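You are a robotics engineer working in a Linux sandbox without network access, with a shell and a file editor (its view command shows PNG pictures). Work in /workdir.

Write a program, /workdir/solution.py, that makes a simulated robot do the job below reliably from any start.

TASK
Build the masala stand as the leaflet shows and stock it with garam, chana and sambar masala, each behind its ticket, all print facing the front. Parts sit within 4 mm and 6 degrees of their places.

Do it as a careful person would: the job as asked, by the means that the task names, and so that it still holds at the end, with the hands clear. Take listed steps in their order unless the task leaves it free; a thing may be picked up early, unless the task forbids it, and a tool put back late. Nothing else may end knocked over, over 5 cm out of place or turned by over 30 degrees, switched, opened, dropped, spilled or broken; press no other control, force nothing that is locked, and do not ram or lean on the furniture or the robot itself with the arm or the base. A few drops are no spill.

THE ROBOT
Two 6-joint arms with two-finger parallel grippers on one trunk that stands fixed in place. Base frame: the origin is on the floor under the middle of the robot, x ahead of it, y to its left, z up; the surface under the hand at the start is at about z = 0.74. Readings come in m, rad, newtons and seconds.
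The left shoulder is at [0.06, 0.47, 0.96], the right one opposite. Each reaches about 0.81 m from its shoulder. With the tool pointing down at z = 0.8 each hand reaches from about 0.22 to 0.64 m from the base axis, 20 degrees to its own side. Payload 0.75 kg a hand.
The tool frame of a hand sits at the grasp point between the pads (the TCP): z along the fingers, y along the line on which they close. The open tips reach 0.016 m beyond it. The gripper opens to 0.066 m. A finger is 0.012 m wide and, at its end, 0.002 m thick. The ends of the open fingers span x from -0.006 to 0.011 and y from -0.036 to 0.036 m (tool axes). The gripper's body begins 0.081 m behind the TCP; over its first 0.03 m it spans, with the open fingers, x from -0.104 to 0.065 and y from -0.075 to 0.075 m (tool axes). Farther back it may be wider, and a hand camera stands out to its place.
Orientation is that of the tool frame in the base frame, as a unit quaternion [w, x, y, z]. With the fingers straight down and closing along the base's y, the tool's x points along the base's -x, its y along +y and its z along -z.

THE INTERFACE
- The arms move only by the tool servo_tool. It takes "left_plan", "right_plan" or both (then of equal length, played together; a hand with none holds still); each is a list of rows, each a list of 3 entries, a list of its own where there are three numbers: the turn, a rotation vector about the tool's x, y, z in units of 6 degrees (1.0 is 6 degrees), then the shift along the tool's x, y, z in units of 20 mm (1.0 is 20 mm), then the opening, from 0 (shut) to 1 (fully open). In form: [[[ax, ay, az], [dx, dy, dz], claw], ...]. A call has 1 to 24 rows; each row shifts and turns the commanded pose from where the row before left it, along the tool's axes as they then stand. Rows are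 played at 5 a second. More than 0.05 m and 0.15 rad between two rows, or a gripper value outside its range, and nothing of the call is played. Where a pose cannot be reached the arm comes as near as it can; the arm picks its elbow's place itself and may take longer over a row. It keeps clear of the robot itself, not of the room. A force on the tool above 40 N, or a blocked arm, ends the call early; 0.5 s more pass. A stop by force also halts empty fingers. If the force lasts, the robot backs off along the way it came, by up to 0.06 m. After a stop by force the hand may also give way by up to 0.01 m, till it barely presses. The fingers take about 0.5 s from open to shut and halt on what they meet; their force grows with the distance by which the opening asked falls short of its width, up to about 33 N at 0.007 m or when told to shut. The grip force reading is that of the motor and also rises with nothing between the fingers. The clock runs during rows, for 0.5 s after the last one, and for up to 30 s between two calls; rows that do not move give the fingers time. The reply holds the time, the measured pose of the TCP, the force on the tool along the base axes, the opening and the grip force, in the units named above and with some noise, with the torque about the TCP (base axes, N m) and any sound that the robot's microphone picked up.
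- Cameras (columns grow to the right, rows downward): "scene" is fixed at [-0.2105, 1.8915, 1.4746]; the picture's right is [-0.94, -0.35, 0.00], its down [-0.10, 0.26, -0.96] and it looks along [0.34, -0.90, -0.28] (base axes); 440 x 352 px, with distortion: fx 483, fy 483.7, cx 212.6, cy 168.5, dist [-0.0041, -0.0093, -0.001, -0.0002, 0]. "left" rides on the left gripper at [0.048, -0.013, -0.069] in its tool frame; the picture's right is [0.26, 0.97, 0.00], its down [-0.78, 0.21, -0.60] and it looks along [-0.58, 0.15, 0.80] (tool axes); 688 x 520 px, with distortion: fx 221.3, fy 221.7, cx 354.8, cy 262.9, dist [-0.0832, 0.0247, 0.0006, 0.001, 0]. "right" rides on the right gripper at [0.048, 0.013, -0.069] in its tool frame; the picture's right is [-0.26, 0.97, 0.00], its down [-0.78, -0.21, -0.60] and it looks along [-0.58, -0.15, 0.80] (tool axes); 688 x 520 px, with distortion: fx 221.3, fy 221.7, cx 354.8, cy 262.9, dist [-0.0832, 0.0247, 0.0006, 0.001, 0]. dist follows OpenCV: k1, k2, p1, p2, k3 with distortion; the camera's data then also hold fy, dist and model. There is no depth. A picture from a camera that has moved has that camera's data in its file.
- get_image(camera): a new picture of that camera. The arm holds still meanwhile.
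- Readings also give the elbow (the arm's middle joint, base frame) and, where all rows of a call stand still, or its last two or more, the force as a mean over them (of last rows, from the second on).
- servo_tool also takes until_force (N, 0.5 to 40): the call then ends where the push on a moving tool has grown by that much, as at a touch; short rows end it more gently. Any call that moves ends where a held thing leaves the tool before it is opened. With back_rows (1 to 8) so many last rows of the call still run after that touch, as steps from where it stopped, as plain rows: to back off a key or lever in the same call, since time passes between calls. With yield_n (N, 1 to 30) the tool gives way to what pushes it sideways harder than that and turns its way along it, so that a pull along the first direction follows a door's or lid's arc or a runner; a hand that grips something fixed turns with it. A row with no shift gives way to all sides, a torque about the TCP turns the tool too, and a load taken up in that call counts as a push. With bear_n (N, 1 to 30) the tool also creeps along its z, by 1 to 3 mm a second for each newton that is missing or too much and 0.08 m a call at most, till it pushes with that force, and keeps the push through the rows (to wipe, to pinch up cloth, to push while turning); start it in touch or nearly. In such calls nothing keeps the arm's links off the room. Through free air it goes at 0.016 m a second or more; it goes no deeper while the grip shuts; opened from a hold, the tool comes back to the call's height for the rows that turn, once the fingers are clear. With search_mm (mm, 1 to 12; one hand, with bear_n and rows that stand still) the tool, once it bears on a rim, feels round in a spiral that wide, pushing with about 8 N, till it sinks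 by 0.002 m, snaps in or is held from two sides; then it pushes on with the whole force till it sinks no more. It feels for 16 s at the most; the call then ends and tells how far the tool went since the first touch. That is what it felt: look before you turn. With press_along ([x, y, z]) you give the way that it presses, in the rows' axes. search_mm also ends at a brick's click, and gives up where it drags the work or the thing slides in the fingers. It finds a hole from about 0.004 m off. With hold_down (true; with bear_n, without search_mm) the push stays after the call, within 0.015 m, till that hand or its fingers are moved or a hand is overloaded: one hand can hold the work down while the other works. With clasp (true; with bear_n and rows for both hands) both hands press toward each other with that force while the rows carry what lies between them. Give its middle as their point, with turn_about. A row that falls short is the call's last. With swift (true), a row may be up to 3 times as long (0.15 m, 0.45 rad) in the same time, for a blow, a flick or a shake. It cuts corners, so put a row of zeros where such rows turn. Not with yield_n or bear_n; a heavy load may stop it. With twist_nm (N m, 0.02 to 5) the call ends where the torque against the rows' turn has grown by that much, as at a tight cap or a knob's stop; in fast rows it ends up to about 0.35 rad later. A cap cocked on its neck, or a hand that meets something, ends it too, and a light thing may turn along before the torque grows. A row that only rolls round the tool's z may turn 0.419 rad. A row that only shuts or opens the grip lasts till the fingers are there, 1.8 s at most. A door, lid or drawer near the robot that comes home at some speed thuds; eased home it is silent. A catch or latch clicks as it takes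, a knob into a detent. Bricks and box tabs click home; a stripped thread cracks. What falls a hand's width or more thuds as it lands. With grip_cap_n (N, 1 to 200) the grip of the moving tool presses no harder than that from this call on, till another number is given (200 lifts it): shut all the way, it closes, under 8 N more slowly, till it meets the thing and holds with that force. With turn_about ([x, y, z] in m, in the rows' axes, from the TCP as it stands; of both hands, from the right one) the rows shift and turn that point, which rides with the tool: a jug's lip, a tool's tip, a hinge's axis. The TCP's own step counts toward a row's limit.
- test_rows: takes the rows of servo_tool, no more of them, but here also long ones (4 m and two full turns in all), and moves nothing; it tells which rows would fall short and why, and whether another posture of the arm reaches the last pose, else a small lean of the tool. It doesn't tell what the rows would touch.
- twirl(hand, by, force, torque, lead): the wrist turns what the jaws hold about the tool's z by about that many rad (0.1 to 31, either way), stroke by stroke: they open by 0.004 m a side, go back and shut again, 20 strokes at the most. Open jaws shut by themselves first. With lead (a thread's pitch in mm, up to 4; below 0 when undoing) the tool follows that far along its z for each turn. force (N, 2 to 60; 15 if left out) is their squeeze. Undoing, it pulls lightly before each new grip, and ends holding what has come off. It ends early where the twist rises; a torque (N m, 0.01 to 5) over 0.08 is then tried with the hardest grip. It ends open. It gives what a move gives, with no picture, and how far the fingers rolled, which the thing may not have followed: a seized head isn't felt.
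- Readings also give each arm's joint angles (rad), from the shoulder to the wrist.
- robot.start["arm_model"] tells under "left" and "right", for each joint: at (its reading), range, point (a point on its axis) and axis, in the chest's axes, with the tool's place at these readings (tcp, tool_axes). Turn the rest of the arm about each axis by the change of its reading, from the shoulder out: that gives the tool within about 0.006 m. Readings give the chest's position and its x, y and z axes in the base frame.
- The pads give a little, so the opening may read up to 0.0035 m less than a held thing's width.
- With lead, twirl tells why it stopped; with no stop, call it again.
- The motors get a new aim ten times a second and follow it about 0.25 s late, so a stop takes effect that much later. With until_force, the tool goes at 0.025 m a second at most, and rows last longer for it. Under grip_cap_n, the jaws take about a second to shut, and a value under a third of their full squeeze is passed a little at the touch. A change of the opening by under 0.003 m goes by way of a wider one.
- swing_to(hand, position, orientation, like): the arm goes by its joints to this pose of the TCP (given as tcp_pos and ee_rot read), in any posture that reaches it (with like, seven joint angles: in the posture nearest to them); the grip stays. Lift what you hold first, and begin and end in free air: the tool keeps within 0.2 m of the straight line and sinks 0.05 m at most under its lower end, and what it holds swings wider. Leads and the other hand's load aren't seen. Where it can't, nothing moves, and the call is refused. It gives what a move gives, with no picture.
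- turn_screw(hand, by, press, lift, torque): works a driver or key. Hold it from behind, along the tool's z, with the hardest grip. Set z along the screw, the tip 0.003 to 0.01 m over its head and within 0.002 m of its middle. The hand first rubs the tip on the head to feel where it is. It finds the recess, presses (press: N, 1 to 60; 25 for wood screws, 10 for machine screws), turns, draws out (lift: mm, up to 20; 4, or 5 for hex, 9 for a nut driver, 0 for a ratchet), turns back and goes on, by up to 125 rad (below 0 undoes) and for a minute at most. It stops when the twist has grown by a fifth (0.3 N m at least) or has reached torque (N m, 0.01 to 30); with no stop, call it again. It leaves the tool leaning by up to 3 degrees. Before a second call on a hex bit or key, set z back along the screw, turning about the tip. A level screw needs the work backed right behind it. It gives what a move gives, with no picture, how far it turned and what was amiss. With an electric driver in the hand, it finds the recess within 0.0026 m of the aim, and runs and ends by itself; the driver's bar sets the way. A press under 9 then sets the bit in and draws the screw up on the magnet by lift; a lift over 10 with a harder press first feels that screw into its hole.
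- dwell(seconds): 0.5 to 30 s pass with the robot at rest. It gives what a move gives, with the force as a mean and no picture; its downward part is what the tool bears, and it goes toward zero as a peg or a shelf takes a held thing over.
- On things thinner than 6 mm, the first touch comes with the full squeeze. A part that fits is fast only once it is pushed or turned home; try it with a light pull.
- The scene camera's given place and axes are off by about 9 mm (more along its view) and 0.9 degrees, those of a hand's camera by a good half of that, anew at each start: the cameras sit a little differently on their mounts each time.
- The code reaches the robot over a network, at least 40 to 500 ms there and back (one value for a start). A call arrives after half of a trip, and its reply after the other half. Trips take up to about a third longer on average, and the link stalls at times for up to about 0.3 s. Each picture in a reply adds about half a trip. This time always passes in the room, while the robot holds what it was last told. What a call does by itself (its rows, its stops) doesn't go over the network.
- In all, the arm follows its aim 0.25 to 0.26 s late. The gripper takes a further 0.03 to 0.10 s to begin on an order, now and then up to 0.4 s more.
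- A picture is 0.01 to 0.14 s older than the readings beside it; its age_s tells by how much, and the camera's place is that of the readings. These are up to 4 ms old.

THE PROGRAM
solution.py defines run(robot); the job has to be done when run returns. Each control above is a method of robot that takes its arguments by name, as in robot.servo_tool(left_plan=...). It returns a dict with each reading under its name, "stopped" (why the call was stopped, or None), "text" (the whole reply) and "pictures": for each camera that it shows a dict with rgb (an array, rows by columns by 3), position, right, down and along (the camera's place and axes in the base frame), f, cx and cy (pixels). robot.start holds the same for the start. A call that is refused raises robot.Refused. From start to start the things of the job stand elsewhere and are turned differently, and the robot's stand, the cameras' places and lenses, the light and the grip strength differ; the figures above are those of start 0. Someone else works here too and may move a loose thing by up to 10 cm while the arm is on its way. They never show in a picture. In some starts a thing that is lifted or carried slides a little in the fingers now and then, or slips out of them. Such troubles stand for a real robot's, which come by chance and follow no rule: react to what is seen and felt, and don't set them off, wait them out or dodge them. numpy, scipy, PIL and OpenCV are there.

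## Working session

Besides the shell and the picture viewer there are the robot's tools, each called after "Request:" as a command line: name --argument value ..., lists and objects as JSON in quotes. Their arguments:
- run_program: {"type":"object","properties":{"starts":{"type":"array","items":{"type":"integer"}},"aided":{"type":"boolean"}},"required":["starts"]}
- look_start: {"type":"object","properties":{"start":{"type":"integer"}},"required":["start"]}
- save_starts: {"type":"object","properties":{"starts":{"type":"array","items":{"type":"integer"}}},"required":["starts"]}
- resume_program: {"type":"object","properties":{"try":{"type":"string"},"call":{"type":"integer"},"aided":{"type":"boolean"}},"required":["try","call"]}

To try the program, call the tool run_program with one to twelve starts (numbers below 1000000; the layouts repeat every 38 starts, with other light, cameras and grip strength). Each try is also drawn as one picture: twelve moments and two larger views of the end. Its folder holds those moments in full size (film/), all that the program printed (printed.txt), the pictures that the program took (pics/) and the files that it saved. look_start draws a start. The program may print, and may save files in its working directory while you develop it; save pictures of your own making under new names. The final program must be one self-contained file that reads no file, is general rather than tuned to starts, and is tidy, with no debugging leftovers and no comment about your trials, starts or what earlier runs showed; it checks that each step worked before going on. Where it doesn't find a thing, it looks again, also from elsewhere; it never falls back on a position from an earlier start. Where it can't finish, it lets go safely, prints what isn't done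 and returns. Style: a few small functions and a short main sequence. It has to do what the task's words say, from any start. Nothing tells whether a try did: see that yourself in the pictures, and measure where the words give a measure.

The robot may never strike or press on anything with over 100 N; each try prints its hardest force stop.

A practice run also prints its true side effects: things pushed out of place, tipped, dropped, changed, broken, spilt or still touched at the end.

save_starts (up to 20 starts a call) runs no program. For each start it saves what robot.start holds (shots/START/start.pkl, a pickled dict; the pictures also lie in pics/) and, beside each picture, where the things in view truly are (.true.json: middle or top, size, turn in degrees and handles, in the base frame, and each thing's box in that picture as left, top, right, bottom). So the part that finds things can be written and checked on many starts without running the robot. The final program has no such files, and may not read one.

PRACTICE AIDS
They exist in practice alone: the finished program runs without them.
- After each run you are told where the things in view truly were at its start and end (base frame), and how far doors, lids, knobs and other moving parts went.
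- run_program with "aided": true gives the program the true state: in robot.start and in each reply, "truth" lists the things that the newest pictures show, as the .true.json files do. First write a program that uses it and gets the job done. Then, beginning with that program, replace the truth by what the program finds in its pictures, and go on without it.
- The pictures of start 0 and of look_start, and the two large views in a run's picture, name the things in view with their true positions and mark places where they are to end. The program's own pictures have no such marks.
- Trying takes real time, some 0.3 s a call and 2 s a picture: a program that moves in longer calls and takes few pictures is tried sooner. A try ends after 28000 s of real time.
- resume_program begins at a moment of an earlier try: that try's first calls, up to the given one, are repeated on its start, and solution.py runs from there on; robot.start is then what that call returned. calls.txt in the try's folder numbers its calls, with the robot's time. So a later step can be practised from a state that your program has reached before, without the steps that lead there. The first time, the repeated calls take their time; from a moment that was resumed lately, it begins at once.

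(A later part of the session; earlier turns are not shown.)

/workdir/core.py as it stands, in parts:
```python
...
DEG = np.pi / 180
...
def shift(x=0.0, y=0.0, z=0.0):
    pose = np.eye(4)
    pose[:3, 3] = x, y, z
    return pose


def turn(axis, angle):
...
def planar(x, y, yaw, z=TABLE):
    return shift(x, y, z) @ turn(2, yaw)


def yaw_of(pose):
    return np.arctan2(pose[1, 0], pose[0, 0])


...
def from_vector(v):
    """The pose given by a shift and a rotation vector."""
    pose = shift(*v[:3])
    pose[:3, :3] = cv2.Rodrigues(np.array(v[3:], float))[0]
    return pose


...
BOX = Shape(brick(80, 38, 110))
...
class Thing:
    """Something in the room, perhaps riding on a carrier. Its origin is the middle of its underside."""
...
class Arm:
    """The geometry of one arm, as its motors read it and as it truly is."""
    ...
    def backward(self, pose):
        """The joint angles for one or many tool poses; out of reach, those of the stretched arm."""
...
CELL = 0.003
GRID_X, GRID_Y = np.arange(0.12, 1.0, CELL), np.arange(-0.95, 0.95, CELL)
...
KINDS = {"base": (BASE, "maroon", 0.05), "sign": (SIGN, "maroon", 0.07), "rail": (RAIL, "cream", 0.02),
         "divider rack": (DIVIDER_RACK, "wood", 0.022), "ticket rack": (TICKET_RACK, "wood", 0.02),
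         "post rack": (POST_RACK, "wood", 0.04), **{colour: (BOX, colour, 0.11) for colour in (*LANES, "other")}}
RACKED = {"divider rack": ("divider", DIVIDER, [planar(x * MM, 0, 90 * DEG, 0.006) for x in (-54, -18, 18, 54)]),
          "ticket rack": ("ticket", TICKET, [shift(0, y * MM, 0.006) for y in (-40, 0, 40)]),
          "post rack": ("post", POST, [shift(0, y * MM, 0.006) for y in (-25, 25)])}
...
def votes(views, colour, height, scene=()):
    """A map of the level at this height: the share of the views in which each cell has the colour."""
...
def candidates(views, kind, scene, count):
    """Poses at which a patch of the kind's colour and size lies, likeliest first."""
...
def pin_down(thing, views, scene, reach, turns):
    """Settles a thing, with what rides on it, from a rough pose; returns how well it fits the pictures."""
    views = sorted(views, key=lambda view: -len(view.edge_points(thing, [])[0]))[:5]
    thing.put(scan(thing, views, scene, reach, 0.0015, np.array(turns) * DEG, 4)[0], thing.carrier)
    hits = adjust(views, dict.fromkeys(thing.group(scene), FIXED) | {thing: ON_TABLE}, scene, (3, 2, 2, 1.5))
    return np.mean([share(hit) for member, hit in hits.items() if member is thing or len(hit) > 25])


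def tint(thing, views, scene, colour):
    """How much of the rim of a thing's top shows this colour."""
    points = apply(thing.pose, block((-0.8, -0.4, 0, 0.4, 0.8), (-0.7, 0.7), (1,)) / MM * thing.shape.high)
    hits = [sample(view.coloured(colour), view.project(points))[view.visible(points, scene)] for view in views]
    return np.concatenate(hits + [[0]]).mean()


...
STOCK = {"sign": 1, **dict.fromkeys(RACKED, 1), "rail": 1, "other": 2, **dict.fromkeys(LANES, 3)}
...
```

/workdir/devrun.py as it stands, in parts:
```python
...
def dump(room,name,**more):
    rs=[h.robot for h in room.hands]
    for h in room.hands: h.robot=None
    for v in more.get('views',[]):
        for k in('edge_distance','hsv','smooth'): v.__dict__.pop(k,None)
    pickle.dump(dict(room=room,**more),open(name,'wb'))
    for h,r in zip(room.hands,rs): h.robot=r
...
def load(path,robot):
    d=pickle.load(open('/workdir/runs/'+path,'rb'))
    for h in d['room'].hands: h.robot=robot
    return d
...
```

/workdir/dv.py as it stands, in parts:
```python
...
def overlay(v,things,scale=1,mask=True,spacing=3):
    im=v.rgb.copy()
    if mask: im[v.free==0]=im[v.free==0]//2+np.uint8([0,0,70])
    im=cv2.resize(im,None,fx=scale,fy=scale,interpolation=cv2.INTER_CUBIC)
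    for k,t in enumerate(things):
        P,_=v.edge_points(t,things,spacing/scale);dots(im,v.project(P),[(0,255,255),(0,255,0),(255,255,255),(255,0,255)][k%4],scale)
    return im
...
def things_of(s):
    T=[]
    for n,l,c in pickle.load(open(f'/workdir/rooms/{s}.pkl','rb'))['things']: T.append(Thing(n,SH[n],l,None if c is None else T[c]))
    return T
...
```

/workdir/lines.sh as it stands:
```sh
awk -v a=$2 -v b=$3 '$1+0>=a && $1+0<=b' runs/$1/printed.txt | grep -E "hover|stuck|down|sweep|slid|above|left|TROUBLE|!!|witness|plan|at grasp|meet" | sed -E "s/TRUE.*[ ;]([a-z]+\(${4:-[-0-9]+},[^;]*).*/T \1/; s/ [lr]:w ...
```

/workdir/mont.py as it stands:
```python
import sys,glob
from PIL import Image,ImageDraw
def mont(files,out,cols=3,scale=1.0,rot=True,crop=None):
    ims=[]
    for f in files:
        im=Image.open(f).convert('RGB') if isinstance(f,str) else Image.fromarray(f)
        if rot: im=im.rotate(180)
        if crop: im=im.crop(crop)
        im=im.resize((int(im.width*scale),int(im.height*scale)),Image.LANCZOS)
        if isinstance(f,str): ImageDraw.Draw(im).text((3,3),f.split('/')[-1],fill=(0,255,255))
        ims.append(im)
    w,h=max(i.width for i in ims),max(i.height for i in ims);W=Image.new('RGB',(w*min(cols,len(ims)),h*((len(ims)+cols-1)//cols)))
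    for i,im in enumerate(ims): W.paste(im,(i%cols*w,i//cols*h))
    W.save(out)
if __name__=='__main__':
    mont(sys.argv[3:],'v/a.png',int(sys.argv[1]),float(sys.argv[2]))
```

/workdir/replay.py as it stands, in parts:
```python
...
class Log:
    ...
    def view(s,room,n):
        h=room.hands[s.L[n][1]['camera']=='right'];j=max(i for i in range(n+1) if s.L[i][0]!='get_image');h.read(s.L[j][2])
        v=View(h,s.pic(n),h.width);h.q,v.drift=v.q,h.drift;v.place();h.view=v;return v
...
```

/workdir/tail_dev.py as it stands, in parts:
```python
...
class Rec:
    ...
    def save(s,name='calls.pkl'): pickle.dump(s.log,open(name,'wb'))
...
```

```bash
cd /workdir && export OMP_NUM_THREADS=1 && cat > t45.py <<'EOF'
from replay import *
import dv
log=Log('032_start157')
class U(pickle.Unpickler):
    def persistent_load(s,k): return getattr(core,k)
room=U(open('runs/032_start157/t99.pkl','rb')).load()
for t in room.things:
    if not t.carrier: print(t.name,(t.pose[:2,3]*1e3).round(),round(yaw_of(t.pose)/DEG))
print([(t['name'][8:14],t['centre'][:2],t['yaw']) for t in dv.true_things(5)] if hasattr(dv,'true_things') else [(t.name,(t.pose[:2,3]*1e3).round().tolist()) for t in dv.things_of(5) if t.name=='chana'])
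ns=[n for n in log.files if n<99]
views=[log.view(room,n) for n in ns[4:]]
print(len(views),[h.white for h in room.hands])
for pose in candidates(views,'chana',room.things,4):
    t=Thing('chana',BOX,pose);sc=room.things+[t]
    print((pose[:2,3]*1e3).round(),end=' ')
    fit=pin_down(t,views,sc,.012,list(range(-6,7,3)));print((t.pose[:2,3]*1e3).round(),fit,tint(t,views,sc,'chana'))
ch=votes(views,'chana',.11)
cv2.imwrite('v/b.png',cv2.resize(np.uint8(ch*255)[::-1,::-1],None,fx=2,fy=2))
pickle.dump([dv.overlay(v,room.things,1,False,6) for v in views[:7]],open('/tmp/o.pkl','wb'))
dv.mont([dv.overlay(v,room.things,1,False,6) for v in views[3:7]],'v/a.png',2,1)
EOF
python t45.py 2>&1 | head -50
```

```text
base [585.  85.] -95
sign [403.  81.] 93
divider rack [ 556. -190.] -87
ticket rack [ 383. -166.] 89
post rack [ 638. -346.] 96
rail [341.  68.] 94
other [563. 467.] 89
other [420. 351.] 88
garam [ 428. -370.] 174
garam [362. 458.] 51
chana [636. 384.] 85
chana [583. 625.] 17
sambar [545. 354.] 83
sambar [688. 567.] 151
sambar [346. 564.] 166
garam [706. 361.] 95
[('chana', [583.0, 625.0]), ('chana', [636.0, 383.0]), ('chana', [343.0, 297.0])]
37 [array([222., 196., 176.], dtype=float32), array([200., 185., 172.], dtype=float32)]
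[ 561. -902.] [ 562. -905.] 0.32653061224489793 0.5921630859375
[ 564. -950.] [ 568. -957.] 0.29120879120879123 0.0859375
[597. 382.] [597. 387.] 0.4791666666666667 0.43270438058035715
[363.  10.] [375.  20.] 0.3949579831932773 0.21268503289473684
```

View /workdir/v/a.png

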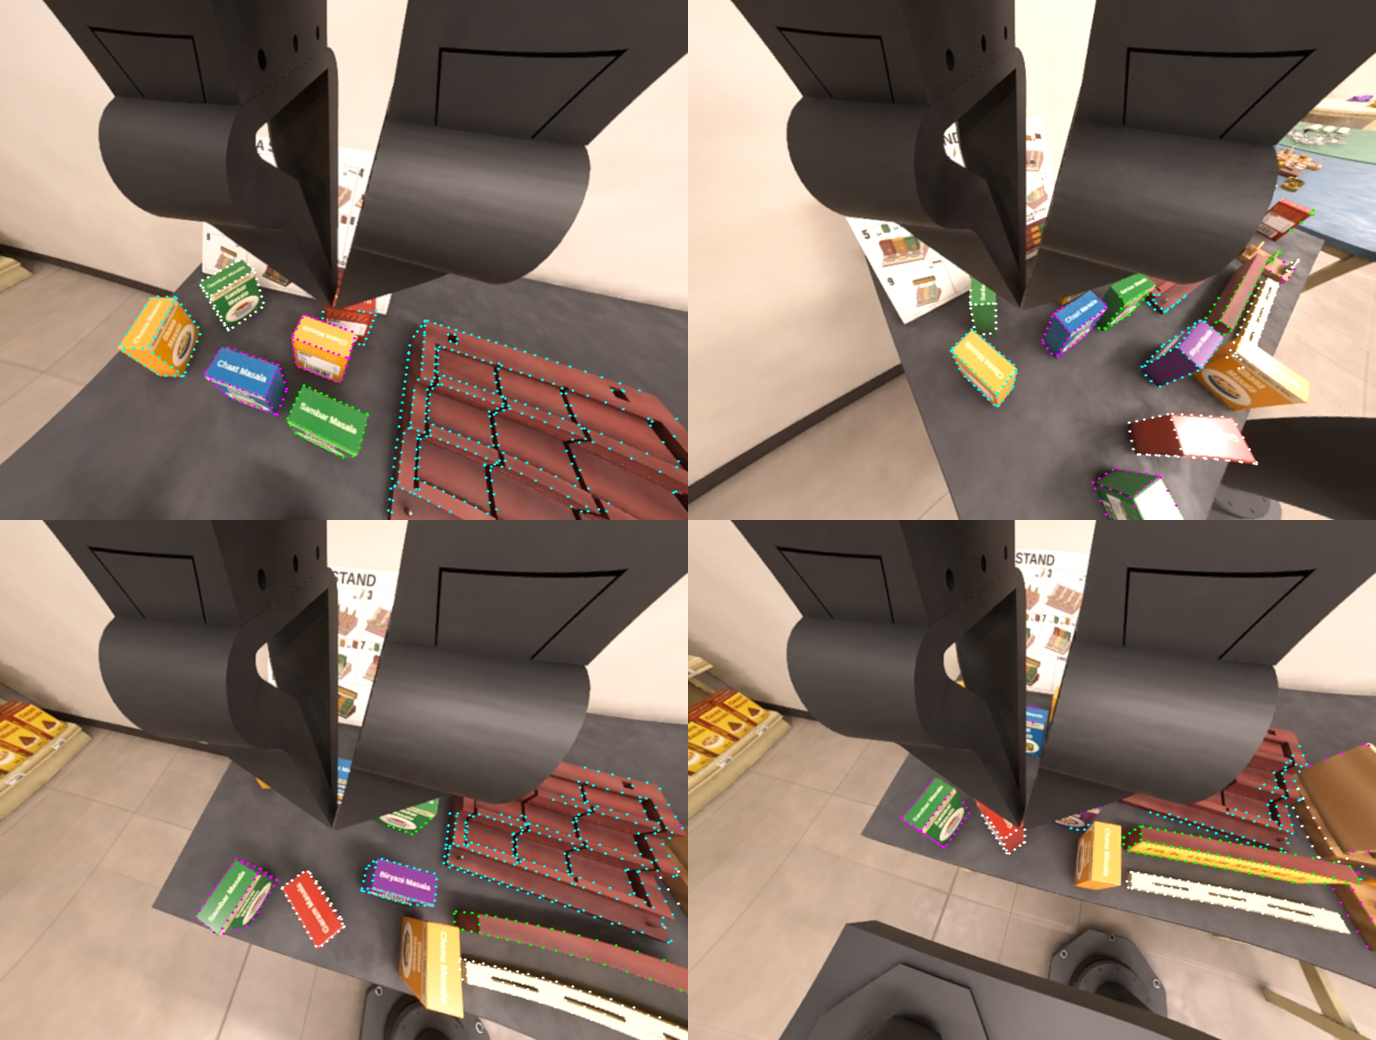

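View /workdir/v/b.png

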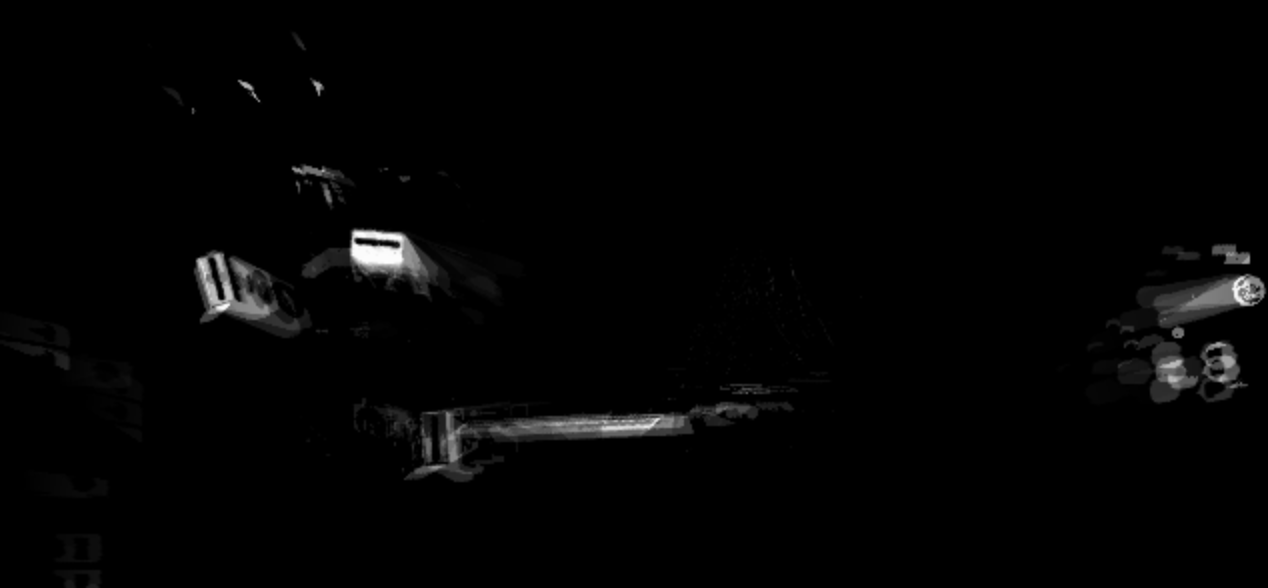

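```bash
cd /workdir && export OMP_NUM_THREADS=1 && cat > t46.py <<'EOF'
"""survey views + things of logged runs -> margins of the colour maps"""
from replay import *
def load(run):
    log=Log(run);fs=glob.glob(f'runs/{run}/[kt]*.pkl');f=min(fs,key=lambda f:int(os.path.basename(f)[1:-4]));k=int(os.path.basename(f)[1:-4])
    class U(pickle.Unpickler):
        def persistent_load(s,k): return getattr(core,k)
    room=U(open(f,'rb')).load()
    for h in room.hands: h.drift=np.eye(4)
    ns=[n for n in log.files if n<=k]
    if run=='032_start157': room.things.append(Thing('chana',BOX,planar(.343,.298,3*DEG)))
    return log,room,[log.view(room,n) for n in ns[4:28]]
def scores(views,kind,scene):
    shape, colour, height = KINDS[kind]
    chart = cv2.morphologyEx(votes(views, colour, height, scene), cv2.MORPH_CLOSE, np.ones((7, 7) if kind in RACKED else (5, 5)))
    half = shape.high[:2]
    line = np.arange(-(size := int((np.hypot(*half) + 0.012) / CELL)), size + 1) * CELL
    score = np.zeros_like(chart)
    for angle in np.arange(0, 180, 3 if half[0] > 0.1 else 6) * DEG:
        local = np.stack(np.meshgrid(line, line, indexing="ij"), -1) @ turn(2, angle)[:2, :2]
        outside = (np.abs(local) - half).max(2)
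        inner, ring = outside < 0, (outside > 0.003) & (outside < 0.012)
        score=np.maximum(score,cv2.filter2D(chart, -1, np.float32(inner / inner.sum() - 0.6 * ring / ring.sum())))
    return score
RUNS=[os.path.basename(d) for d in sorted(glob.glob('runs/03[0-9]_*')) if glob.glob(d+'/[kt]*.pkl') and os.path.exists(d+'/calls.pkl')]
if __name__=='__main__':
  for run in RUNS[int(sys.argv[1])::2]:
    try: log,room,views=load(run)
    except Exception as e: print(run,e);continue
    out=[]
    for kind in STOCK:
        T=[t for t in room.things if t.name==kind];sc=scores(views,kind,[room.base])
        s=[sc[np.hypot(GRID_X[:,None]-t.pose[0,3],GRID_Y-t.pose[1,3])<.01].max() for t in T]
        out.append(f'{kind[:3]} {min(s)*100:.0f}/{min(tint(t,views,room.things,KINDS[kind][1]) for t in T)*100:.0f}')
    print(run[-3:],*out,*[h.white.astype(int).tolist() for h in room.hands],flush=True)
EOF
(python t46.py 0 > o1.txt 2>&1 & python t46.py 1 > o2.txt 2>&1; wait; cat o1.txt o2.txt | head -50)
```

```text
106 sig 77/90 div 68/94 tic 80/95 pos 68/92 rai 87/99 oth 77/93 gar 65/58 cha 40/75 sam 67/61 [222, 204, 188] [192, 179, 169]
t77 sig 83/95 div 73/97 tic 78/90 pos 71/98 rai 89/99 oth 83/95 gar 46/61 cha 73/78 sam 76/36 [200, 187, 169] [192, 196, 190]
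t89 sig 80/96 div 70/91 tic 78/89 pos 59/97 rai 86/99 oth 74/87 gar 52/56 cha 75/85 sam 68/75 [234, 219, 202] [205, 188, 169]
106 sig 73/87 div 68/95 tic 80/93 pos 70/98 rai 88/98 oth 79/90 gar 65/60 cha 70/82 sam 79/61 [233, 215, 197] [186, 174, 164]
118 sig 79/98 div 70/96 tic 79/97 pos 76/99 rai 80/92 oth 72/84 gar 71/78 cha 52/59 sam 57/61 [227, 205, 181] [255, 255, 230]
124 sig 88/95 div 68/94 tic 80/91 pos 68/96 rai 94/97 oth 73/89 gar 42/56 cha 60/61 sam 68/67 [228, 215, 191] [228, 207, 181]
128 sig 77/87 div 67/92 tic 73/67 pos 67/73 rai 95/99 oth 79/88 gar 56/62 cha 66/63 sam 65/77 [193, 190, 181] [188, 172, 158]
156 sig 79/97 div 71/95 tic 78/97 pos 77/98 rai 88/97 oth 74/86 gar 53/68 cha 66/74 sam 54/73 [241, 217, 199] [241, 223, 213]
161 sig 88/94 div 67/94 tic 79/88 pos 73/98 rai 82/97 oth 83/94 gar 59/50 cha 54/67 sam 67/85 [222, 210, 184] [217, 207, 189]
166 sig 85/98 div 71/95 tic 77/94 pos 71/99 rai 94/99 oth 82/89 gar 58/61 cha 75/73 sam 59/71 [206, 196, 192] [228, 217, 218]
174 sig 87/98 div 69/94 tic 80/97 pos 70/98 rai 92/98 oth 72/85 gar 51/66 cha 62/75 sam 79/82 [253, 236, 219] [215, 191, 171]
180 sig 86/96 div 66/94 tic 75/82 pos 75/98 rai 88/99 oth 83/96 gar 77/45 cha 67/75 sam 74/76 [217, 207, 195] [220, 203, 186]
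112 sig 85/97 div 68/93 tic 81/91 pos 61/96 rai 93/99 oth 79/96 gar 51/61 cha 70/76 sam 78/77 [213, 195, 173] [209, 191, 172]
t78 sig 83/97 div 66/95 tic 76/95 pos 61/98 rai 89/99 oth 87/91 gar 65/62 cha 73/84 sam 64/69 [203, 186, 166] [219, 192, 170]
t96 sig 81/97 div 68/88 tic 79/85 pos 72/97 rai 88/99 oth 82/98 gar 60/40 cha 82/78 sam 73/77 [191, 182, 170] [205, 195, 184]
114 sig 79/89 div 66/93 tic 79/92 pos 74/98 rai 91/99 oth 79/91 gar 49/52 cha 80/93 sam 72/73 [188, 178, 155] [186, 170, 149]
119 sig 86/95 div 65/93 tic 69/85 pos 64/94 rai 94/99 oth 82/91 gar 57/61 cha 69/61 sam 67/80 [188, 179, 168] [186, 174, 163]
125 sig 88/98 div 67/93 tic 76/93 pos 75/97 rai 95/99 oth 81/99 gar 52/51 cha 59/73 sam 62/75 [223, 208, 191] [181, 169, 153]
t77 sig 83/94 div 73/96 tic 78/91 pos 71/98 rai 89/99 oth 83/95 gar 48/66 cha 73/79 sam 75/38 [200, 187, 169] [192, 196, 190]
157 sig 82/83 div 64/94 tic 66/85 pos 62/93 rai 94/99 oth 77/91 gar 55/47 cha 15/16 sam 72/55 [222, 196, 176] [200, 185, 172]
163 sig 92/99 div 70/93 tic 77/90 pos 74/98 rai 94/99 oth 82/98 gar 52/68 cha 69/51 sam 58/71 [233, 221, 206] [245, 236, 222]
169 sig 88/96 div 67/95 tic 75/92 pos 70/99 rai 87/99 oth 81/96 gar 52/56 cha 73/79 sam 65/50 [189, 180, 162] [187, 175, 160]
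177 sig 83/87 div 67/95 tic 75/93 pos 70/95 rai 92/99 oth 81/97 gar 73/55 cha 78/84 sam 76/70 [206, 186, 161] [223, 201, 176]
185 sig 74/90 div 70/93 tic 77/80 pos 67/95 rai 91/98 oth 79/94 gar 58/61 cha 53/66 sam 72/76 [235, 230, 214] [183, 178, 168]
```

```bash
cd /workdir && sh lines.sh 032_start163 391 460 | cut -c1-170; grep -E "^4[012][0-9] .*TRUE" runs/032_start163/printed.txt | sed 's/.*TRUE//' | head; grep -E "^4[0-2][0-9] o" runs/032_start163/printed.txt | cut -c1-100
```

```text
391 left 0.91 -0.4 -0.3 -0.0 | -0.0 0.0 0.0 T divider(47,0) foot 11 top 125 yaw 0 tilt 1
391 plan 3.0 rail r (0,16,20,camdn)
402 at grasp -1.0 -0.8 -0.7 | 0.2 -0.2 -0.2 
404 plan 0.9 rail r (1,17,20,camdn)
406 witness 2.33
410 above -2.1 -3.7 83.5 | -0.5 0.4 0.0 w23.1 F-6,-7,-1
414 hover -1.7 0.4 17.4 | 0.0 0.2 -0.2 w23.1 F-0,-0,1 T rail(-2,-105) foot 33 top 56 yaw -180 tilt 1
418 hover -0.5 -0.3 21.4 | 0.2 0.0 0.2 w23.1 F6,4,-2 T rail(-1,-106) foot 38 top 59 yaw -180 tilt 0
419 down 0.7 -1.4 15.7 | -0.2 -0.4 -0.2 b 0.0 0.0 0.0 w23.1 F6,6,-2
420 down 0.3 -1.2 8.6 | 0.0 -0.6 -0.7 b 0.0 -0.2 1.1 w23.0 F-2,-2,2
426 left 0.94 -0.1 -1.6 8.2 | -1.4 -3.0 -0.5 T rail(-1,-107) foot 18 top 52 yaw 179 tilt 3
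426 TROUBLE the rail does not sit in its place || 
455 plan inf rail 
455 TROUBLE STUCK no way is found to bring the rail || 
455 plan inf rail 
455 TROUBLE STUCK no way is found to bring the rail || 
 rail(-2,-105) foot 33 top 56 yaw -180 tilt 1
 rail(-1,-106) foot 38 top 59 yaw -180 tilt 0
 rail(-1,-107) foot 18 top 52 yaw 179 tilt 3
401 o61 r d3/9 
410 o62 l d2/13 r d2/8 base:0.82/371 rail*:0.94/270
414 o63 l d2/13 r d2/9 base:0.88/291 rail*:0.94/301
418 o64 l d2/13 r d2/13 base:0.86/297 rail*:0.94/302
422 o65 l d2/14 r d2/11 base:0.90/273 rail*:0.95/289
426 o66 l d2/14 r d2/10 base:0.83/342
```

```bash
cd /workdir && sed -n '/^419/,/^426/p' runs/032_start163/printed.txt | cut -c1-200; cd runs/032_start163; python /workdir/mont.py 2 1 o065l.jpg o065r.jpg o066l.jpg o066r.jpg 2>&1 | tail -1; cd /workdir; python mont.py 2 1 runs/032_start163/o06[56][lr].jpg; python - <<'EOF'
from PIL import Image
im=Image.open('/workdir/v/a.png').rotate(180);im.save('/workdir/v/a.png')
EOF
```

```text
419 down 0.7 -1.4 15.7 | -0.2 -0.4 -0.2 b 0.0 0.0 0.0  r:w23.1 F6,6,-2
420 down 0.3 -1.2 8.6 | 0.0 -0.6 -0.7 b 0.0 -0.2 1.1  r:w23.0 F-2,-2,2
422 o65 l d2/14 r d2/11 base:0.90/273 rail*:0.95/289
422 there -0.4 -1.7 8.8 | 0.0 -2.4 -0.6 r:w23.0 F-2,-2,2
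426 o66 l d2/14 r d2/10 base:0.83/342
FileNotFoundError: [Errno 2] No such file or directory: 'v/a.png'
```

View /workdir/v/a.png

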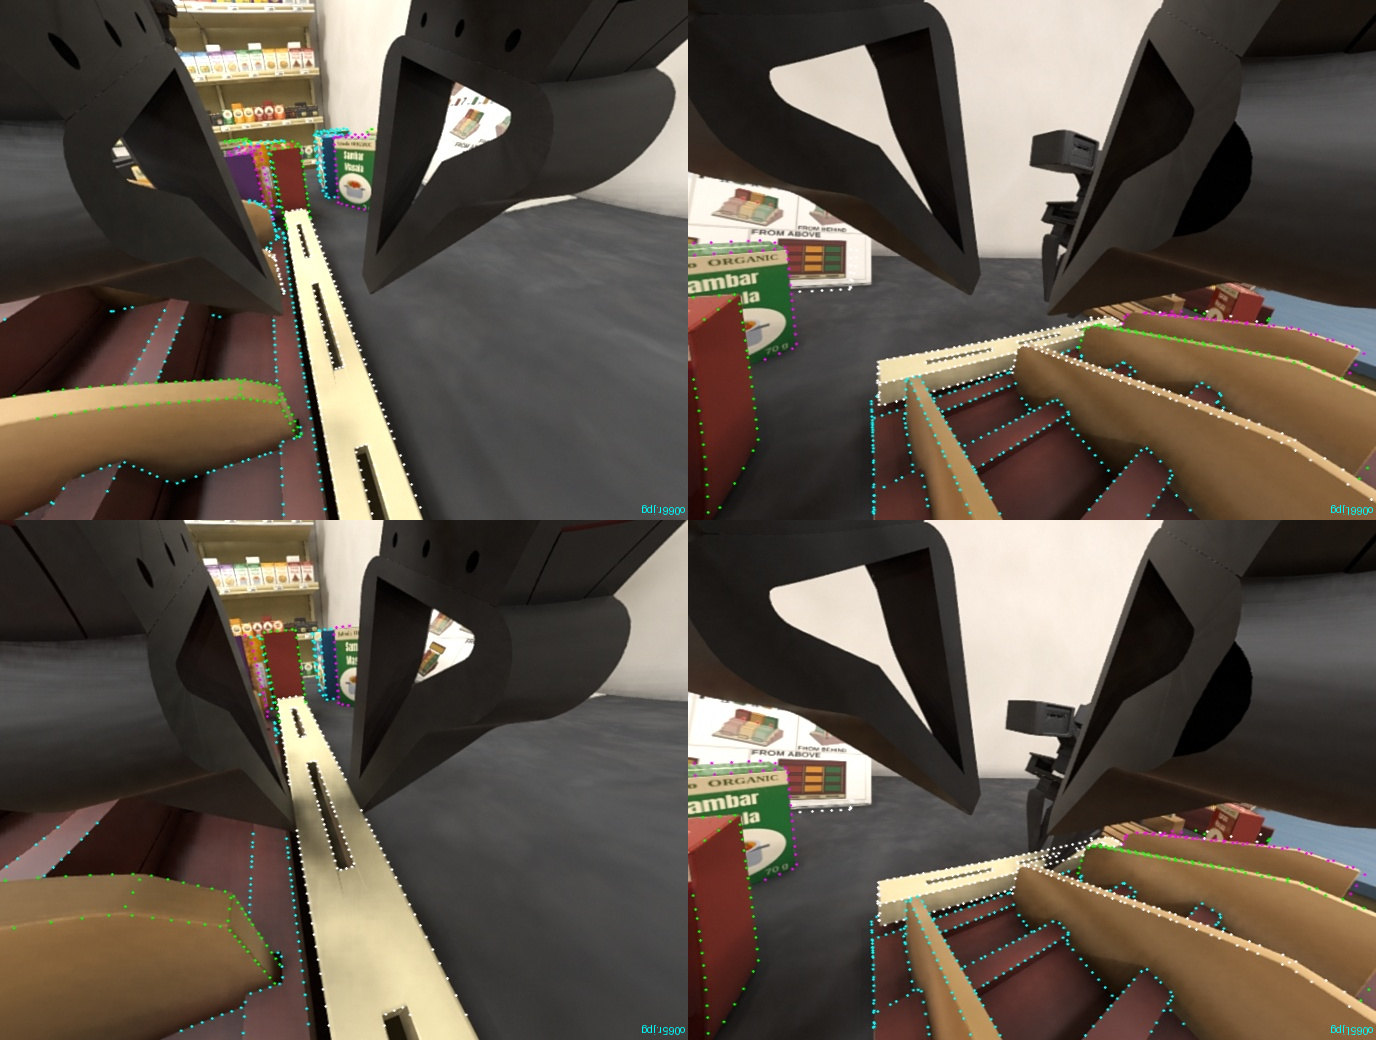

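```bash
cd /workdir && for a in "174 305 365" "174 425 470" "174 655 740"; do echo "== $a"; set -- $a; sh lines.sh 032_start$1 $2 $3 | sed -E 's/ T .*//; s/\|\|.*//' | cut -c1-100; done
```

```text
== 174 305 365
306 meet 3.8 -1.0 -1.1 | -0.2 -0.1 0.1 w4.8 F-2,-4,-1
308 meet 1.5 -0.3 0.3 | -0.2 -0.1 -0.1 w4.8 F-2,-4,-1
313 plan 0.0 divider l (59,97,0,camup)
316 witness 2.34
320 slid divider 0.79 2.0 0.0 0.5 | -0.0 0.1 -0.0
320 above -5.1 0.6 97.9 | -0.5 0.6 -0.2 w5.2 F1,-0,2
324 hover 0.1 0.3 73.4 | 0.1 0.1 -0.4 w5.2 F2,-0,1
325 down -2.6 -0.5 65.8 | 0.0 -0.1 -0.2 b 0.0 0.0 0.0 w5.2 F1,-0,1
326 down -3.8 0.1 58.2 | 0.1 0.0 -0.2 b 0.0 0.0 0.2 w5.3 F1,0,2
327 down -2.8 -0.6 50.0 | 0.1 -0.1 -0.0 b 0.0 0.0 0.4 w5.3 F-1,-1,3
328 down -2.2 -1.2 42.2 | 0.1 0.1 -0.1 b -0.9 0.0 0.4 w5.3 F-3,-0,4
329 down -1.4 -0.9 34.6 | 0.2 0.2 -0.2 b -1.5 -0.1 0.5 w5.3 F-4,-0,4
330 down -1.3 -0.7 26.3 | 0.2 0.1 -0.1 b -1.7 -0.1 0.7 w5.3 F-3,-0,4
331 down -1.8 -0.2 18.6 | 0.2 0.2 -0.2 b -1.9 -0.1 0.7 w5.3 F-4,1,4
332 down -1.2 -0.0 10.5 | 0.2 0.1 -0.2 b -2.3 -0.1 0.8 w5.3 F-4,1,4
333 down 0.2 -0.3 4.2 | 0.1 -0.0 -0.1 b -2.4 -0.1 0.8 w5.3 F-3,2,6
334 down 0.9 0.1 0.0 | 0.2 -0.1 -0.2 b -2.4 -0.1 1.7 w5.3 F-3,0,13
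336 slid divider 0.85 -2.8 0.2 1.9 | -0.0 3.3 -0.2
337 TROUBLE the divider does not go in 
337 plan 0.0 divider l (64,94,7,camdn)
340 witness 2.34
344 above -1.6 -0.7 96.0 | -0.2 -0.0 -0.1 w5.2 F5,-4,-0
348 hover 1.9 0.0 75.6 | 0.2 -1.1 -0.4 w5.2 F-1,1,1
352 hover 0.7 0.7 76.4 | 0.0 -0.2 -0.3 w5.2 F2,-0,2
353 down -0.4 -1.2 68.0 | -0.1 -0.1 0.1 b 0.0 0.0 0.0 w5.2 F0,0,2
354 down -0.7 -0.2 59.1 | -0.1 -0.1 0.1 b 0.1 -0.1 0.0 w5.3 F2,-1,2
355 down -0.0 -0.6 49.5 | -0.2 0.0 0.3 b 0.1 -0.1 0.0 w5.3 F0,-0,2
356 down -0.2 -0.8 40.4 | -0.2 0.2 0.3 b 0.1 -0.1 0.0 w5.3 F-1,-1,2
357 down -0.5 -0.8 30.7 | -0.3 0.3 0.2 b 0.1 -0.1 0.0 w5.3 F-1,0,2
358 down -0.4 0.2 20.8 | 0.1 0.2 0.2 b 0.1 -0.1 0.0 w5.3 F-2,1,1
359 down -0.5 0.5 11.8 | 0.2 0.2 0.1 b 0.1 -0.1 0.0 w5.3 F0,-1,2
360 down -0.7 0.3 2.0 | 0.3 0.2 0.0 b 0.1 -0.1 0.0 w5.3 F0,0,1
361 down -0.5 0.1 0.8 | 0.1 0.1 0.0 b 0.1 -0.1 0.0 w5.3 F-4,2,13
363 stuck -0.7 -0.5 0.1 | 0.3 0.3 -0.1 w5.3 F-4,2,13
== 174 425 470
425 plan 0.1 sambar ticket r (1,33,0,camup)
426 witness 0.27
430 above 0.3 2.6 70.4 | 0.4 0.1 0.4 w2.9 F-2,-6,0
434 hover 2.0 0.2 15.8 | -0.4 -0.5 0.4 w2.9 F-1,-1,2
438 hover 0.6 1.0 23.5 | 0.2 0.5 -0.3 w2.9 F1,0,2
439 down 1.8 -0.5 13.2 | 0.0 -0.2 -0.2 b 0.0 0.0 0.0 w2.9 F-2,-2,2
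440 down -2.8 -0.4 9.3 | 0.3 0.5 0.4 b 0.4 0.0 -0.2 w2.9 F-2,-2,9
441 down -5.0 -0.2 6.0 | 0.3 1.1 0.2 b -0.5 0.0 1.9 w2.9 F-3,2,13
442 down -5.6 0.3 5.6 | 0.7 1.6 0.2 b -2.5 0.0 4.0 w2.9 F-4,3,18
444 slid sambar ticket 0.69 -0.8 -0.0 -1.3 | -0.2 5.3 0.0
444 stuck 1.8 1.0 5.2 | 0.5 -11.7 0.2 w2.9 F-4,3,18
445 TROUBLE the sambar ticket does not go in 
445 plan 0.1 sambar ticket r (1,31,13,camdn)
448 witness 0.52
452 above -1.4 4.7 72.4 | 0.4 0.8 -0.1 w2.6 F-3,-4,1
456 hover -0.3 2.5 18.1 | 0.1 -0.4 -0.1 w2.6 F0,1,2
460 hover 0.3 1.3 19.1 | 0.2 -0.2 0.3 w2.6 F1,2,2
461 down -1.4 -0.7 10.2 | -0.2 -0.1 -0.3 b 0.0 0.0 0.0 w2.6 F2,1,1
462 down -1.4 -0.7 0.8 | -0.3 -0.2 -0.2 b 0.0 0.0 0.0 w2.6 F0,0,2
468 left 0.66 -0.1 -0.1 -0.0 | -0.0 -0.0 -0.4
468 plan 0.5 chana ticket r (0,32,0,camup)
== 174 655 740
656 slid sambar 0.62 2.4 -0.1 3.4 | 0.2 -1.8 0.1
656 above 1.4 0.7 107.9 | 0.8 0.2 -0.8 w36.6 F-3,3,-1
660 hover -2.9 1.9 67.0 | -0.9 0.3 -0.4 w36.6 F2,-4,-1
664 hover 0.4 1.2 71.9 | 0.0 -0.7 -0.5 w36.6 F5,-7,-0
665 down -0.3 0.0 64.3 | 0.3 -0.1 -0.1 b 0.0 0.0 0.0 w36.6 F-3,5,-1
666 down 1.3 0.8 61.4 | 0.5 -0.3 0.0 b 0.0 0.0 0.2 w36.6 F1,-1,2
668 stuck 1.7 1.3 62.6 | 0.4 -0.5 -0.0 w36.6 F1,-1,2
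669 sweep 1.0 -0.3 59.7 | 0.2 -0.5 -0.2 b 0.2 0.0 0.2 w36.6 F-5,6,-2
671 stuck 1.5 -0.0 60.0 | 0.3 -0.5 -0.4 w36.6 F-5,6,-2
672 sweep 1.5 0.8 58.3 | 0.3 -0.7 -0.1 b 0.2 0.0 0.2 w36.6 F-5,6,-2
674 stuck 1.8 1.4 58.0 | 0.6 -0.6 -0.3 w36.6 F-5,6,-2
675 sweep 2.0 -0.3 55.9 | 0.2 -0.7 0.2 b 0.4 0.0 0.2 w36.6 F-5,7,-2
677 stuck 1.8 0.2 56.1 | 0.6 -0.3 -0.0 w36.6 F-5,7,-2
678 sweep 0.4 -1.0 53.7 | 0.1 -0.4 0.1 b 0.9 0.0 0.2 w36.6 F-6,6,-3
680 stuck 0.3 -0.7 54.4 | 0.1 -0.3 0.1 w36.6 F-6,6,-3
681 TROUBLE the sambar does not go in 
681 plan 0.1 sambar l (0,102,28,camdn)
684 witness 1.73
688 above 1.8 3.4 123.0 | 0.0 -0.9 -0.0 w36.6 F-5,7,-4
692 hover 0.2 0.4 69.4 | -1.0 0.2 -0.2 w36.6 F6,-7,1
693 down -0.7 -0.2 60.7 | 0.1 0.1 -0.3 b 0.0 0.0 0.0 w36.6 F6,-6,0
694 down 1.4 0.5 59.5 | 0.5 -0.2 -0.1 b 0.0 0.0 0.0 w36.6 F5,-5,-0
696 stuck 1.7 0.9 59.6 | 0.6 -0.4 -0.4 w36.6 F5,-5,-0
697 sweep -0.3 -0.6 59.1 | 0.3 -0.3 -0.1 b 0.9 0.0 0.0 w36.6 F-5,6,-2
699 stuck -0.1 -0.5 59.3 | 0.3 -0.4 -0.3 w36.6 F-5,6,-2
700 sweep -0.4 -0.5 57.6 | 0.3 -0.4 -0.2 b 1.0 0.0 0.0 w36.6 F-4,5,-3
702 stuck -0.1 -0.3 57.7 | 0.4 -0.4 -0.5 w36.6 F-4,5,-3
703 sweep 0.6 -0.8 58.0 | 0.2 -0.4 -0.3 b 1.1 0.0 0.0 w36.6 F-5,5,-2
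705 stuck 1.5 -0.0 59.1 | -0.1 -0.0 -0.1 w36.6 F-5,5,-2
706 sweep -0.2 -1.6 58.0 | 0.2 -0.6 -0.1 b 1.7 0.0 0.0 w36.6 F-5,6,-3
708 stuck -0.1 -1.3 57.8 | 0.5 -0.4 -0.2 w36.6 F-5,6,-3
709 TROUBLE the sambar does not go in 
709 plan 0.1 sambar l (-0,102,28,camdn)
712 witness 1.72
716 above 3.5 1.8 121.7 | -0.1 -0.7 -0.3 w36.6 F-6,6,-4
720 hover 0.0 0.4 67.6 | -0.1 0.7 0.3 w36.6 F6,-8,0
721 down -2.2 0.5 59.5 | 0.1 0.0 0.3 b 0.0 0.0 0.0 w36.6 F4,-6,-0
722 down -1.1 1.3 55.7 | 0.3 -0.3 0.6 b 0.0 0.0 0.0 w36.6 F4,-5,-1
723 down -1.8 -0.8 49.0 | 0.0 -0.5 0.3 b 0.5 0.2 2.1 w36.6 F4,-7,-0
726 down 3.2 0.6 47.2 | 0.3 -1.0 0.3 b 0.0 0.0 0.0 w36.6 F-3,4,-1
727 down 1.7 -0.4 40.2 | 0.2 -0.6 -0.0 b 1.1 0.0 2.3 w36.6 F-2,2,0
728 down 2.4 -0.3 33.9 | 0.4 -0.8 -0.1 b 1.5 0.0 2.8 w36.6 F0,-1,1
729 down 0.8 -0.4 26.4 | 0.3 -0.6 -0.1 b 2.2 0.0 3.6 w36.6 F1,-1,0
730 down 0.9 0.2 19.0 | 0.3 -0.7 0.2 b 2.2 0.0 3.9 w36.6 F1,-1,2
731 down 1.1 0.8 12.2 | 0.4 -0.8 0.0 b 2.2 0.0 4.0 w36.6 F-0,-0,1
732 down 0.9 0.2 4.9 | 0.2 -0.6 0.0 b 2.3 0.0 4.0 w36.6 F-1,0,0
733 down 1.9 0.2 1.4 | 0.2 -0.9 0.1 b 2.3 0.0 4.0 w36.6 F0,-0,5
739 left 0.80 1.0 0.2 -0.0 | -0.0 0.0 0.4
739 plan 0.7 chana l (0,95,20,camdn)
```

```bash
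cd /workdir && sed -n '/^334/,/^337/p' runs/032_start174/printed.txt | cut -c1-150; cat > t47.py <<'EOF'
from replay import *
np.set_printoptions(precision=1,suppress=True,linewidth=200)
log=Log(sys.argv[1]);name=sys.argv[2];a,b=map(int,sys.argv[3:5]);arm=Arm(name,1 if name=='left' else -1)
def pose(r):
    T=shift(*r[name+'_tcp_pos']);T[:3,:3]=Rotation.from_quat(np.roll(r[name+'_ee_rot'],-1)).as_matrix();return T
last=None
for n in range(a,b+1):
    k,args,r=log.L[n]
    if name+'_plan' in args:
        T=pose(r);M=np.eye(4)
        for t,d,g in args[name+'_plan']: M=M@from_vector(np.r_[np.array(d)*.02,np.array(t)*6*DEG])
        if last is not None:
            dq=(arm.backward(last@M)-arm.backward(last))*1e3
            print(n,len(args[name+'_plan']),'asked',(last@M-last)[:3,3]*1e3,'went',(T-last)[:3,3]*1e3,'dq',dq.round().astype(int),((arm.backward(T)-arm.backward(last))*1e3).round().astype(int),np.array(r[name+'_wrist_force']).round(),np.round(r[name+'_joint angles'],2).tolist() if n%10==0 else '',[l for l in r['text'].split('\n') if ':' not in l[:22] or 'short' in l][:2] if len(sys.argv)>5 else '')
        last=T
EOF
python t47.py 032_start174 left 652 735 | cut -c1-210; python - <<'EOF'
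from replay import *
log=Log('032_start174');print(log.L[666][2]['text'][:900])
EOF
```

```text
334 down 0.9 0.1 0.0 | 0.2 -0.1 -0.2 b -2.4 -0.1 1.7  l:w5.3 F-3,0,13
336 o56 l d1/4 r d1/5 base:0.96/473 divi*:0.57/161
336 slid divider 0.85 -2.8 0.2 1.9 | -0.0 3.3 -0.2
336 there -10.0 -0.3 9.1 | 0.4 6.5 -0.4 l:w5.3 F-3,0,13
337 TROUBLE the divider does not go in || 
653 23 asked [-152.3 -382.5   13.8] went [-151.9 -381.3   26.5] dq [-827  248 -463  201  -56 -791] [-839  231 -479  250  -44 -802] [-3.  3. -1.]  
657 11 asked [  0.1   2.4 -38.1] went [ -0.3  -0.6 -36.9] dq [   4    2  122  -18 -106   26] [   1    7  109  -18 -105   20] [ 2. -2.  1.]  
658 2 asked [ 2.2  2.5 18.7] went [ 2.6  2.3 -6.3] dq [  6 -40  20  -6 -20   8] [  5  -1  22  -2 -21   9] [ 2. -4. -1.]  
661 5 asked [-3.9 -3.3  6.5] went [-2.4 -1.8  6. ] dq [-15 -11  -3  24  -3 -25] [-11 -11  -1  22  -2 -21] [ 5. -5. -1.]  
662 3 asked [-0.7 -0.9 -4.5] went [-0.4 -0.8 -1.1] dq [ -1   0  16  -6 -19  11] [  0  -3  11  -6 -14   9] [ 5. -7. -0.]  
665 6 asked [ -0.2  -0.7 -30.1] went [-1.2 -1.  -7.3] dq [ -6  48   2  16  -7 -17] [ -8   6  11  18 -14 -12] [-3.  5. -1.]  
666 6 asked [-0.2 -0.1 -7.7] went [ 0.8 -1.1 -2.9] dq [  0   3  20  -6 -23  12] [  0   4   4   0 -12   0] [ 1. -1.  2.]  
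669 24 asked [ 2.4 -0.3  3.3] went [-1.2  0.4 -2.8] dq [ 1  0 -9  7  1  0] [  0  -3  16  -5 -12   9] [-5.  6. -2.]  
672 24 asked [ 0.2  0.3 -2.3] went [ 1.3  0.3 -1.1] dq [ 0  0  8 -1 -8  3] [ 3  0  5 -4 -8  6] [-5.  6. -2.]  
675 24 asked [-0.2  0.4 -1.4] went [-0.7 -0.1 -2. ] dq [  3  -2  10 -11  -8   7] [  0  -2  10  -4 -10  -4] [-5.  7. -2.]  
678 24 asked [ 0.5  1.4 -1.6] went [-0.2  1.9 -1.9] dq [  5  -6  17 -12 -15  12] [  4  -5  16 -11  -8  10] [-6.  6. -3.]  
681 5 asked [-2.3  0.8 58.9] went [-0.3 -0.5 30.4] dq [ -3 -58 -84  17  94 -34] [  1 -11 -82   8  90 -20] [-1. -1. -4.]  
684 8 asked [ 3.4 -0.7 11.2] went [ 3.1  2.3 39.2] dq [  12   51 -136  -14  128   -8] [  14    2 -131  -12  125  -13] [-5.  7. -4.]  
689 15 asked [ -2.2   2.2 -49.8] went [  0.4   1.7 -51. ] dq [  -3   -5  170   -9 -147   38] [  -1    6  153   -5 -139   33] [ 2. -2.  1.]  
690 2 asked [-3.  -1.2 18.4] went [-2.2 -1.3 -3.7] dq [ -5 -39  18  -4 -20   9] [ -4  -4  21  -5 -23  13] [ 6. -7.  1.] [0.9, 0.62, 0.0, 1.04, 0.28, 1.06, -0.63] 
693 6 asked [-1.6  0.6 -9.5] went [-2.  -0.8 -8.5] dq [ -8 -12  53  15 -55   5] [ -9  -7  41  14 -47   6] [ 6. -6.  0.]  
694 6 asked [-0.1 -0.2 -8.6] went [ 0.1 -1.3 -1.2] dq [  0   5  20  -7 -24   8] [ -3  -2   9   4 -18  -2] [ 5. -5. -0.]  
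697 24 asked [  2.6   0.8 -16.9] went [-0.9  1.5 -0.5] dq [  4  34 -11   2   7   0] [ 2 -6 12 -6 -4  2] [-5.  6. -2.]  
700 24 asked [ 0.   0.1 -0.4] went [ 0.2  0.2 -1.6] dq [ 0  0  2  1 -2 -1] [ 1  1  4 -2 -5  4] [-4.  5. -3.] [0.91, 0.6, 0.0, 1.11, 0.27, 0.98, -0.64] 
703 24 asked [-0.2 -0.2 -1.3] went [ 0.1 -0.9  0.7] dq [ 0  1  4 -4 -5  0] [ 0  3 -7 -2  4 -1] [-5.  5. -2.]  
706 24 asked [-1.5  1.7  0.5] went [-2.4  2.2 -1. ] dq [ -1 -15  26  -2 -19  11] [ -2 -20  41  -3 -32  11] [-5.  6. -3.]  
709 3 asked [-3.5 -0.5 53. ] went [-1.   0.4 26.2] dq [ -6 -59 -63  17  72 -29] [ -1 -17 -59  13  72 -24] [ 0. -0. -4.]  
712 15 asked [ 8.5 -2.9 13.9] went [ 6.2 -3.5 39.6] dq [  18   88 -215   -8  192  -35] [  15   48 -217  -11  188  -41] [-6.  6. -4.]  
717 14 asked [ -2.8   5.3 -27.3] went [  0.2   5.4 -49.1] dq [  -1  -51  186  -10 -155   38] [   1   -9  173   -2 -145   42] [ 5. -7. -0.]  
718 2 asked [-1.8 -1.6 -4.3] went [-1.  -1.1 -4.4] dq [ -3  -1  17  -5 -21   4] [ -3   1  13  -1 -16   1] [ 6. -8.  0.]  
721 6 asked [ 1.   2.5 -8.9] went [ 0.1  0.6 -7.6] dq [  6  -8  47 -15 -45  29] [  2  -7  41 -11 -45  19] [ 4. -6. -0.]  
722 6 asked [ 0.2  0.  -8.1] went [ 0.5 -0.3 -3.8] dq [  0   5  18  -4 -23   7] [  0  -2  18  -2 -24   3] [ 4. -5. -1.]  
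723 5 asked [-0.1  0.4 -3.6] went [-1.4  0.8 -6.7] dq [  0   1  11  -2 -11   4] [  1   0  24 -13 -20  16] [ 4. -7. -0.]  
726 6 asked [ -0.1  -6.  -24.5] went [ 0.6 -4.2 -3.5] dq [-10  55 -23  14  -7 -13] [ -7  12  -9   9 -12  -5] [-3.  4. -1.]  
727 6 asked [ -1.7   3.2 -10.3] went [-0.8  0.7 -7. ] dq [  1   1  29  -4 -17  13] [  0   5  12  -3 -10   9] [-2.  2.  0.]  
728 6 asked [ 0.2  0.3 -7.5] went [ 0.1 -0.3 -6.4] dq [  0   6  16  -4 -20   8] [  0   4  16  -5 -23   9] [ 0. -1.  1.]  
729 7 asked [ 1.7  1.6 -7.2] went [ 0.1  1.  -7.5] dq [  4   5  16  -5 -20   8] [  1   6  13  -2 -14   5] [ 1. -1.  0.]  
730 7 asked [-0.1 -0.4 -7.6] went [ 0.8  0.2 -7.4] dq [  0   8  12  -8 -19   7] [  1   6  15  -5 -23   5] [ 1. -1.  2.] [0.9, 0.64, 0.0, 1.18, 0.31, 0.88, -0.69] 
731 7 asked [ 0.3 -0.1 -7.5] went [ 0.7  0.  -6.8] dq [  0   8  11  -5 -19   7] [  1   8  11  -6 -18  12] [-0. -0.  1.]  
732 7 asked [ 0.3 -0.  -6.8] went [-0.1 -0.2 -7.3] dq [  0   8  10  -4 -17   7] [  0  10   6  -4 -11   4] [-1.  0.  0.]  
733 7 asked [ 0.2 -0.1 -6.2] went [ 0.3 -0.3 -3.5] dq [  0   8   8  -4 -15   6] [  1   3   9  -9 -15   8] [ 0. -0.  5.]  
time_s: 1230.0
left_tcp_pos: [0.3967, -0.0384, 0.9607]
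left_ee_rot: [0.191, 0.637, 0.732, -0.149]
left_wrist_force: [0.7, -0.6, 2.1]
left_mean force: [0.78, -0.8, 1.15]
left_moment: [0.11, 0.12, -0.02]
left_grip_width: 0.0366
left_grasp_force: 24.2
left_joint angles: [0.918, 0.634, 0.0, 1.035, 0.244, 1.04, -0.592]
left_elbow: [0.1959, 0.2892, 1.1655]
right_tcp_pos: [0.3127, -0.0918, 0.9408]
right_ee_rot: [0.39, -0.64, 0.659, -0.065]
right_wrist_force: [-1.0, -1.1, -0.1]
right_mean force: [-0.83, -1.24, 0.34]
right_moment: [-0.01, -0.03, -0.03]
right_grip_width: 0.0279
right_grasp_force: 0.0
right_joint angles: [1.147, 0.075, 0.0, 2.126, -1.103, 0.431, 0.52]
right_elbow: [0.091, -0.3944, 1.2537]
left joints allow a turn about the tool's z of: [2.443, -3.665]
chest position: [-0.0002, 0.0001, 0.96]
chest axes: [[1.0, 0.0, 0.0], [0.0, 1.0, 0.0], [0.0, 0.0, 1.0]]
```

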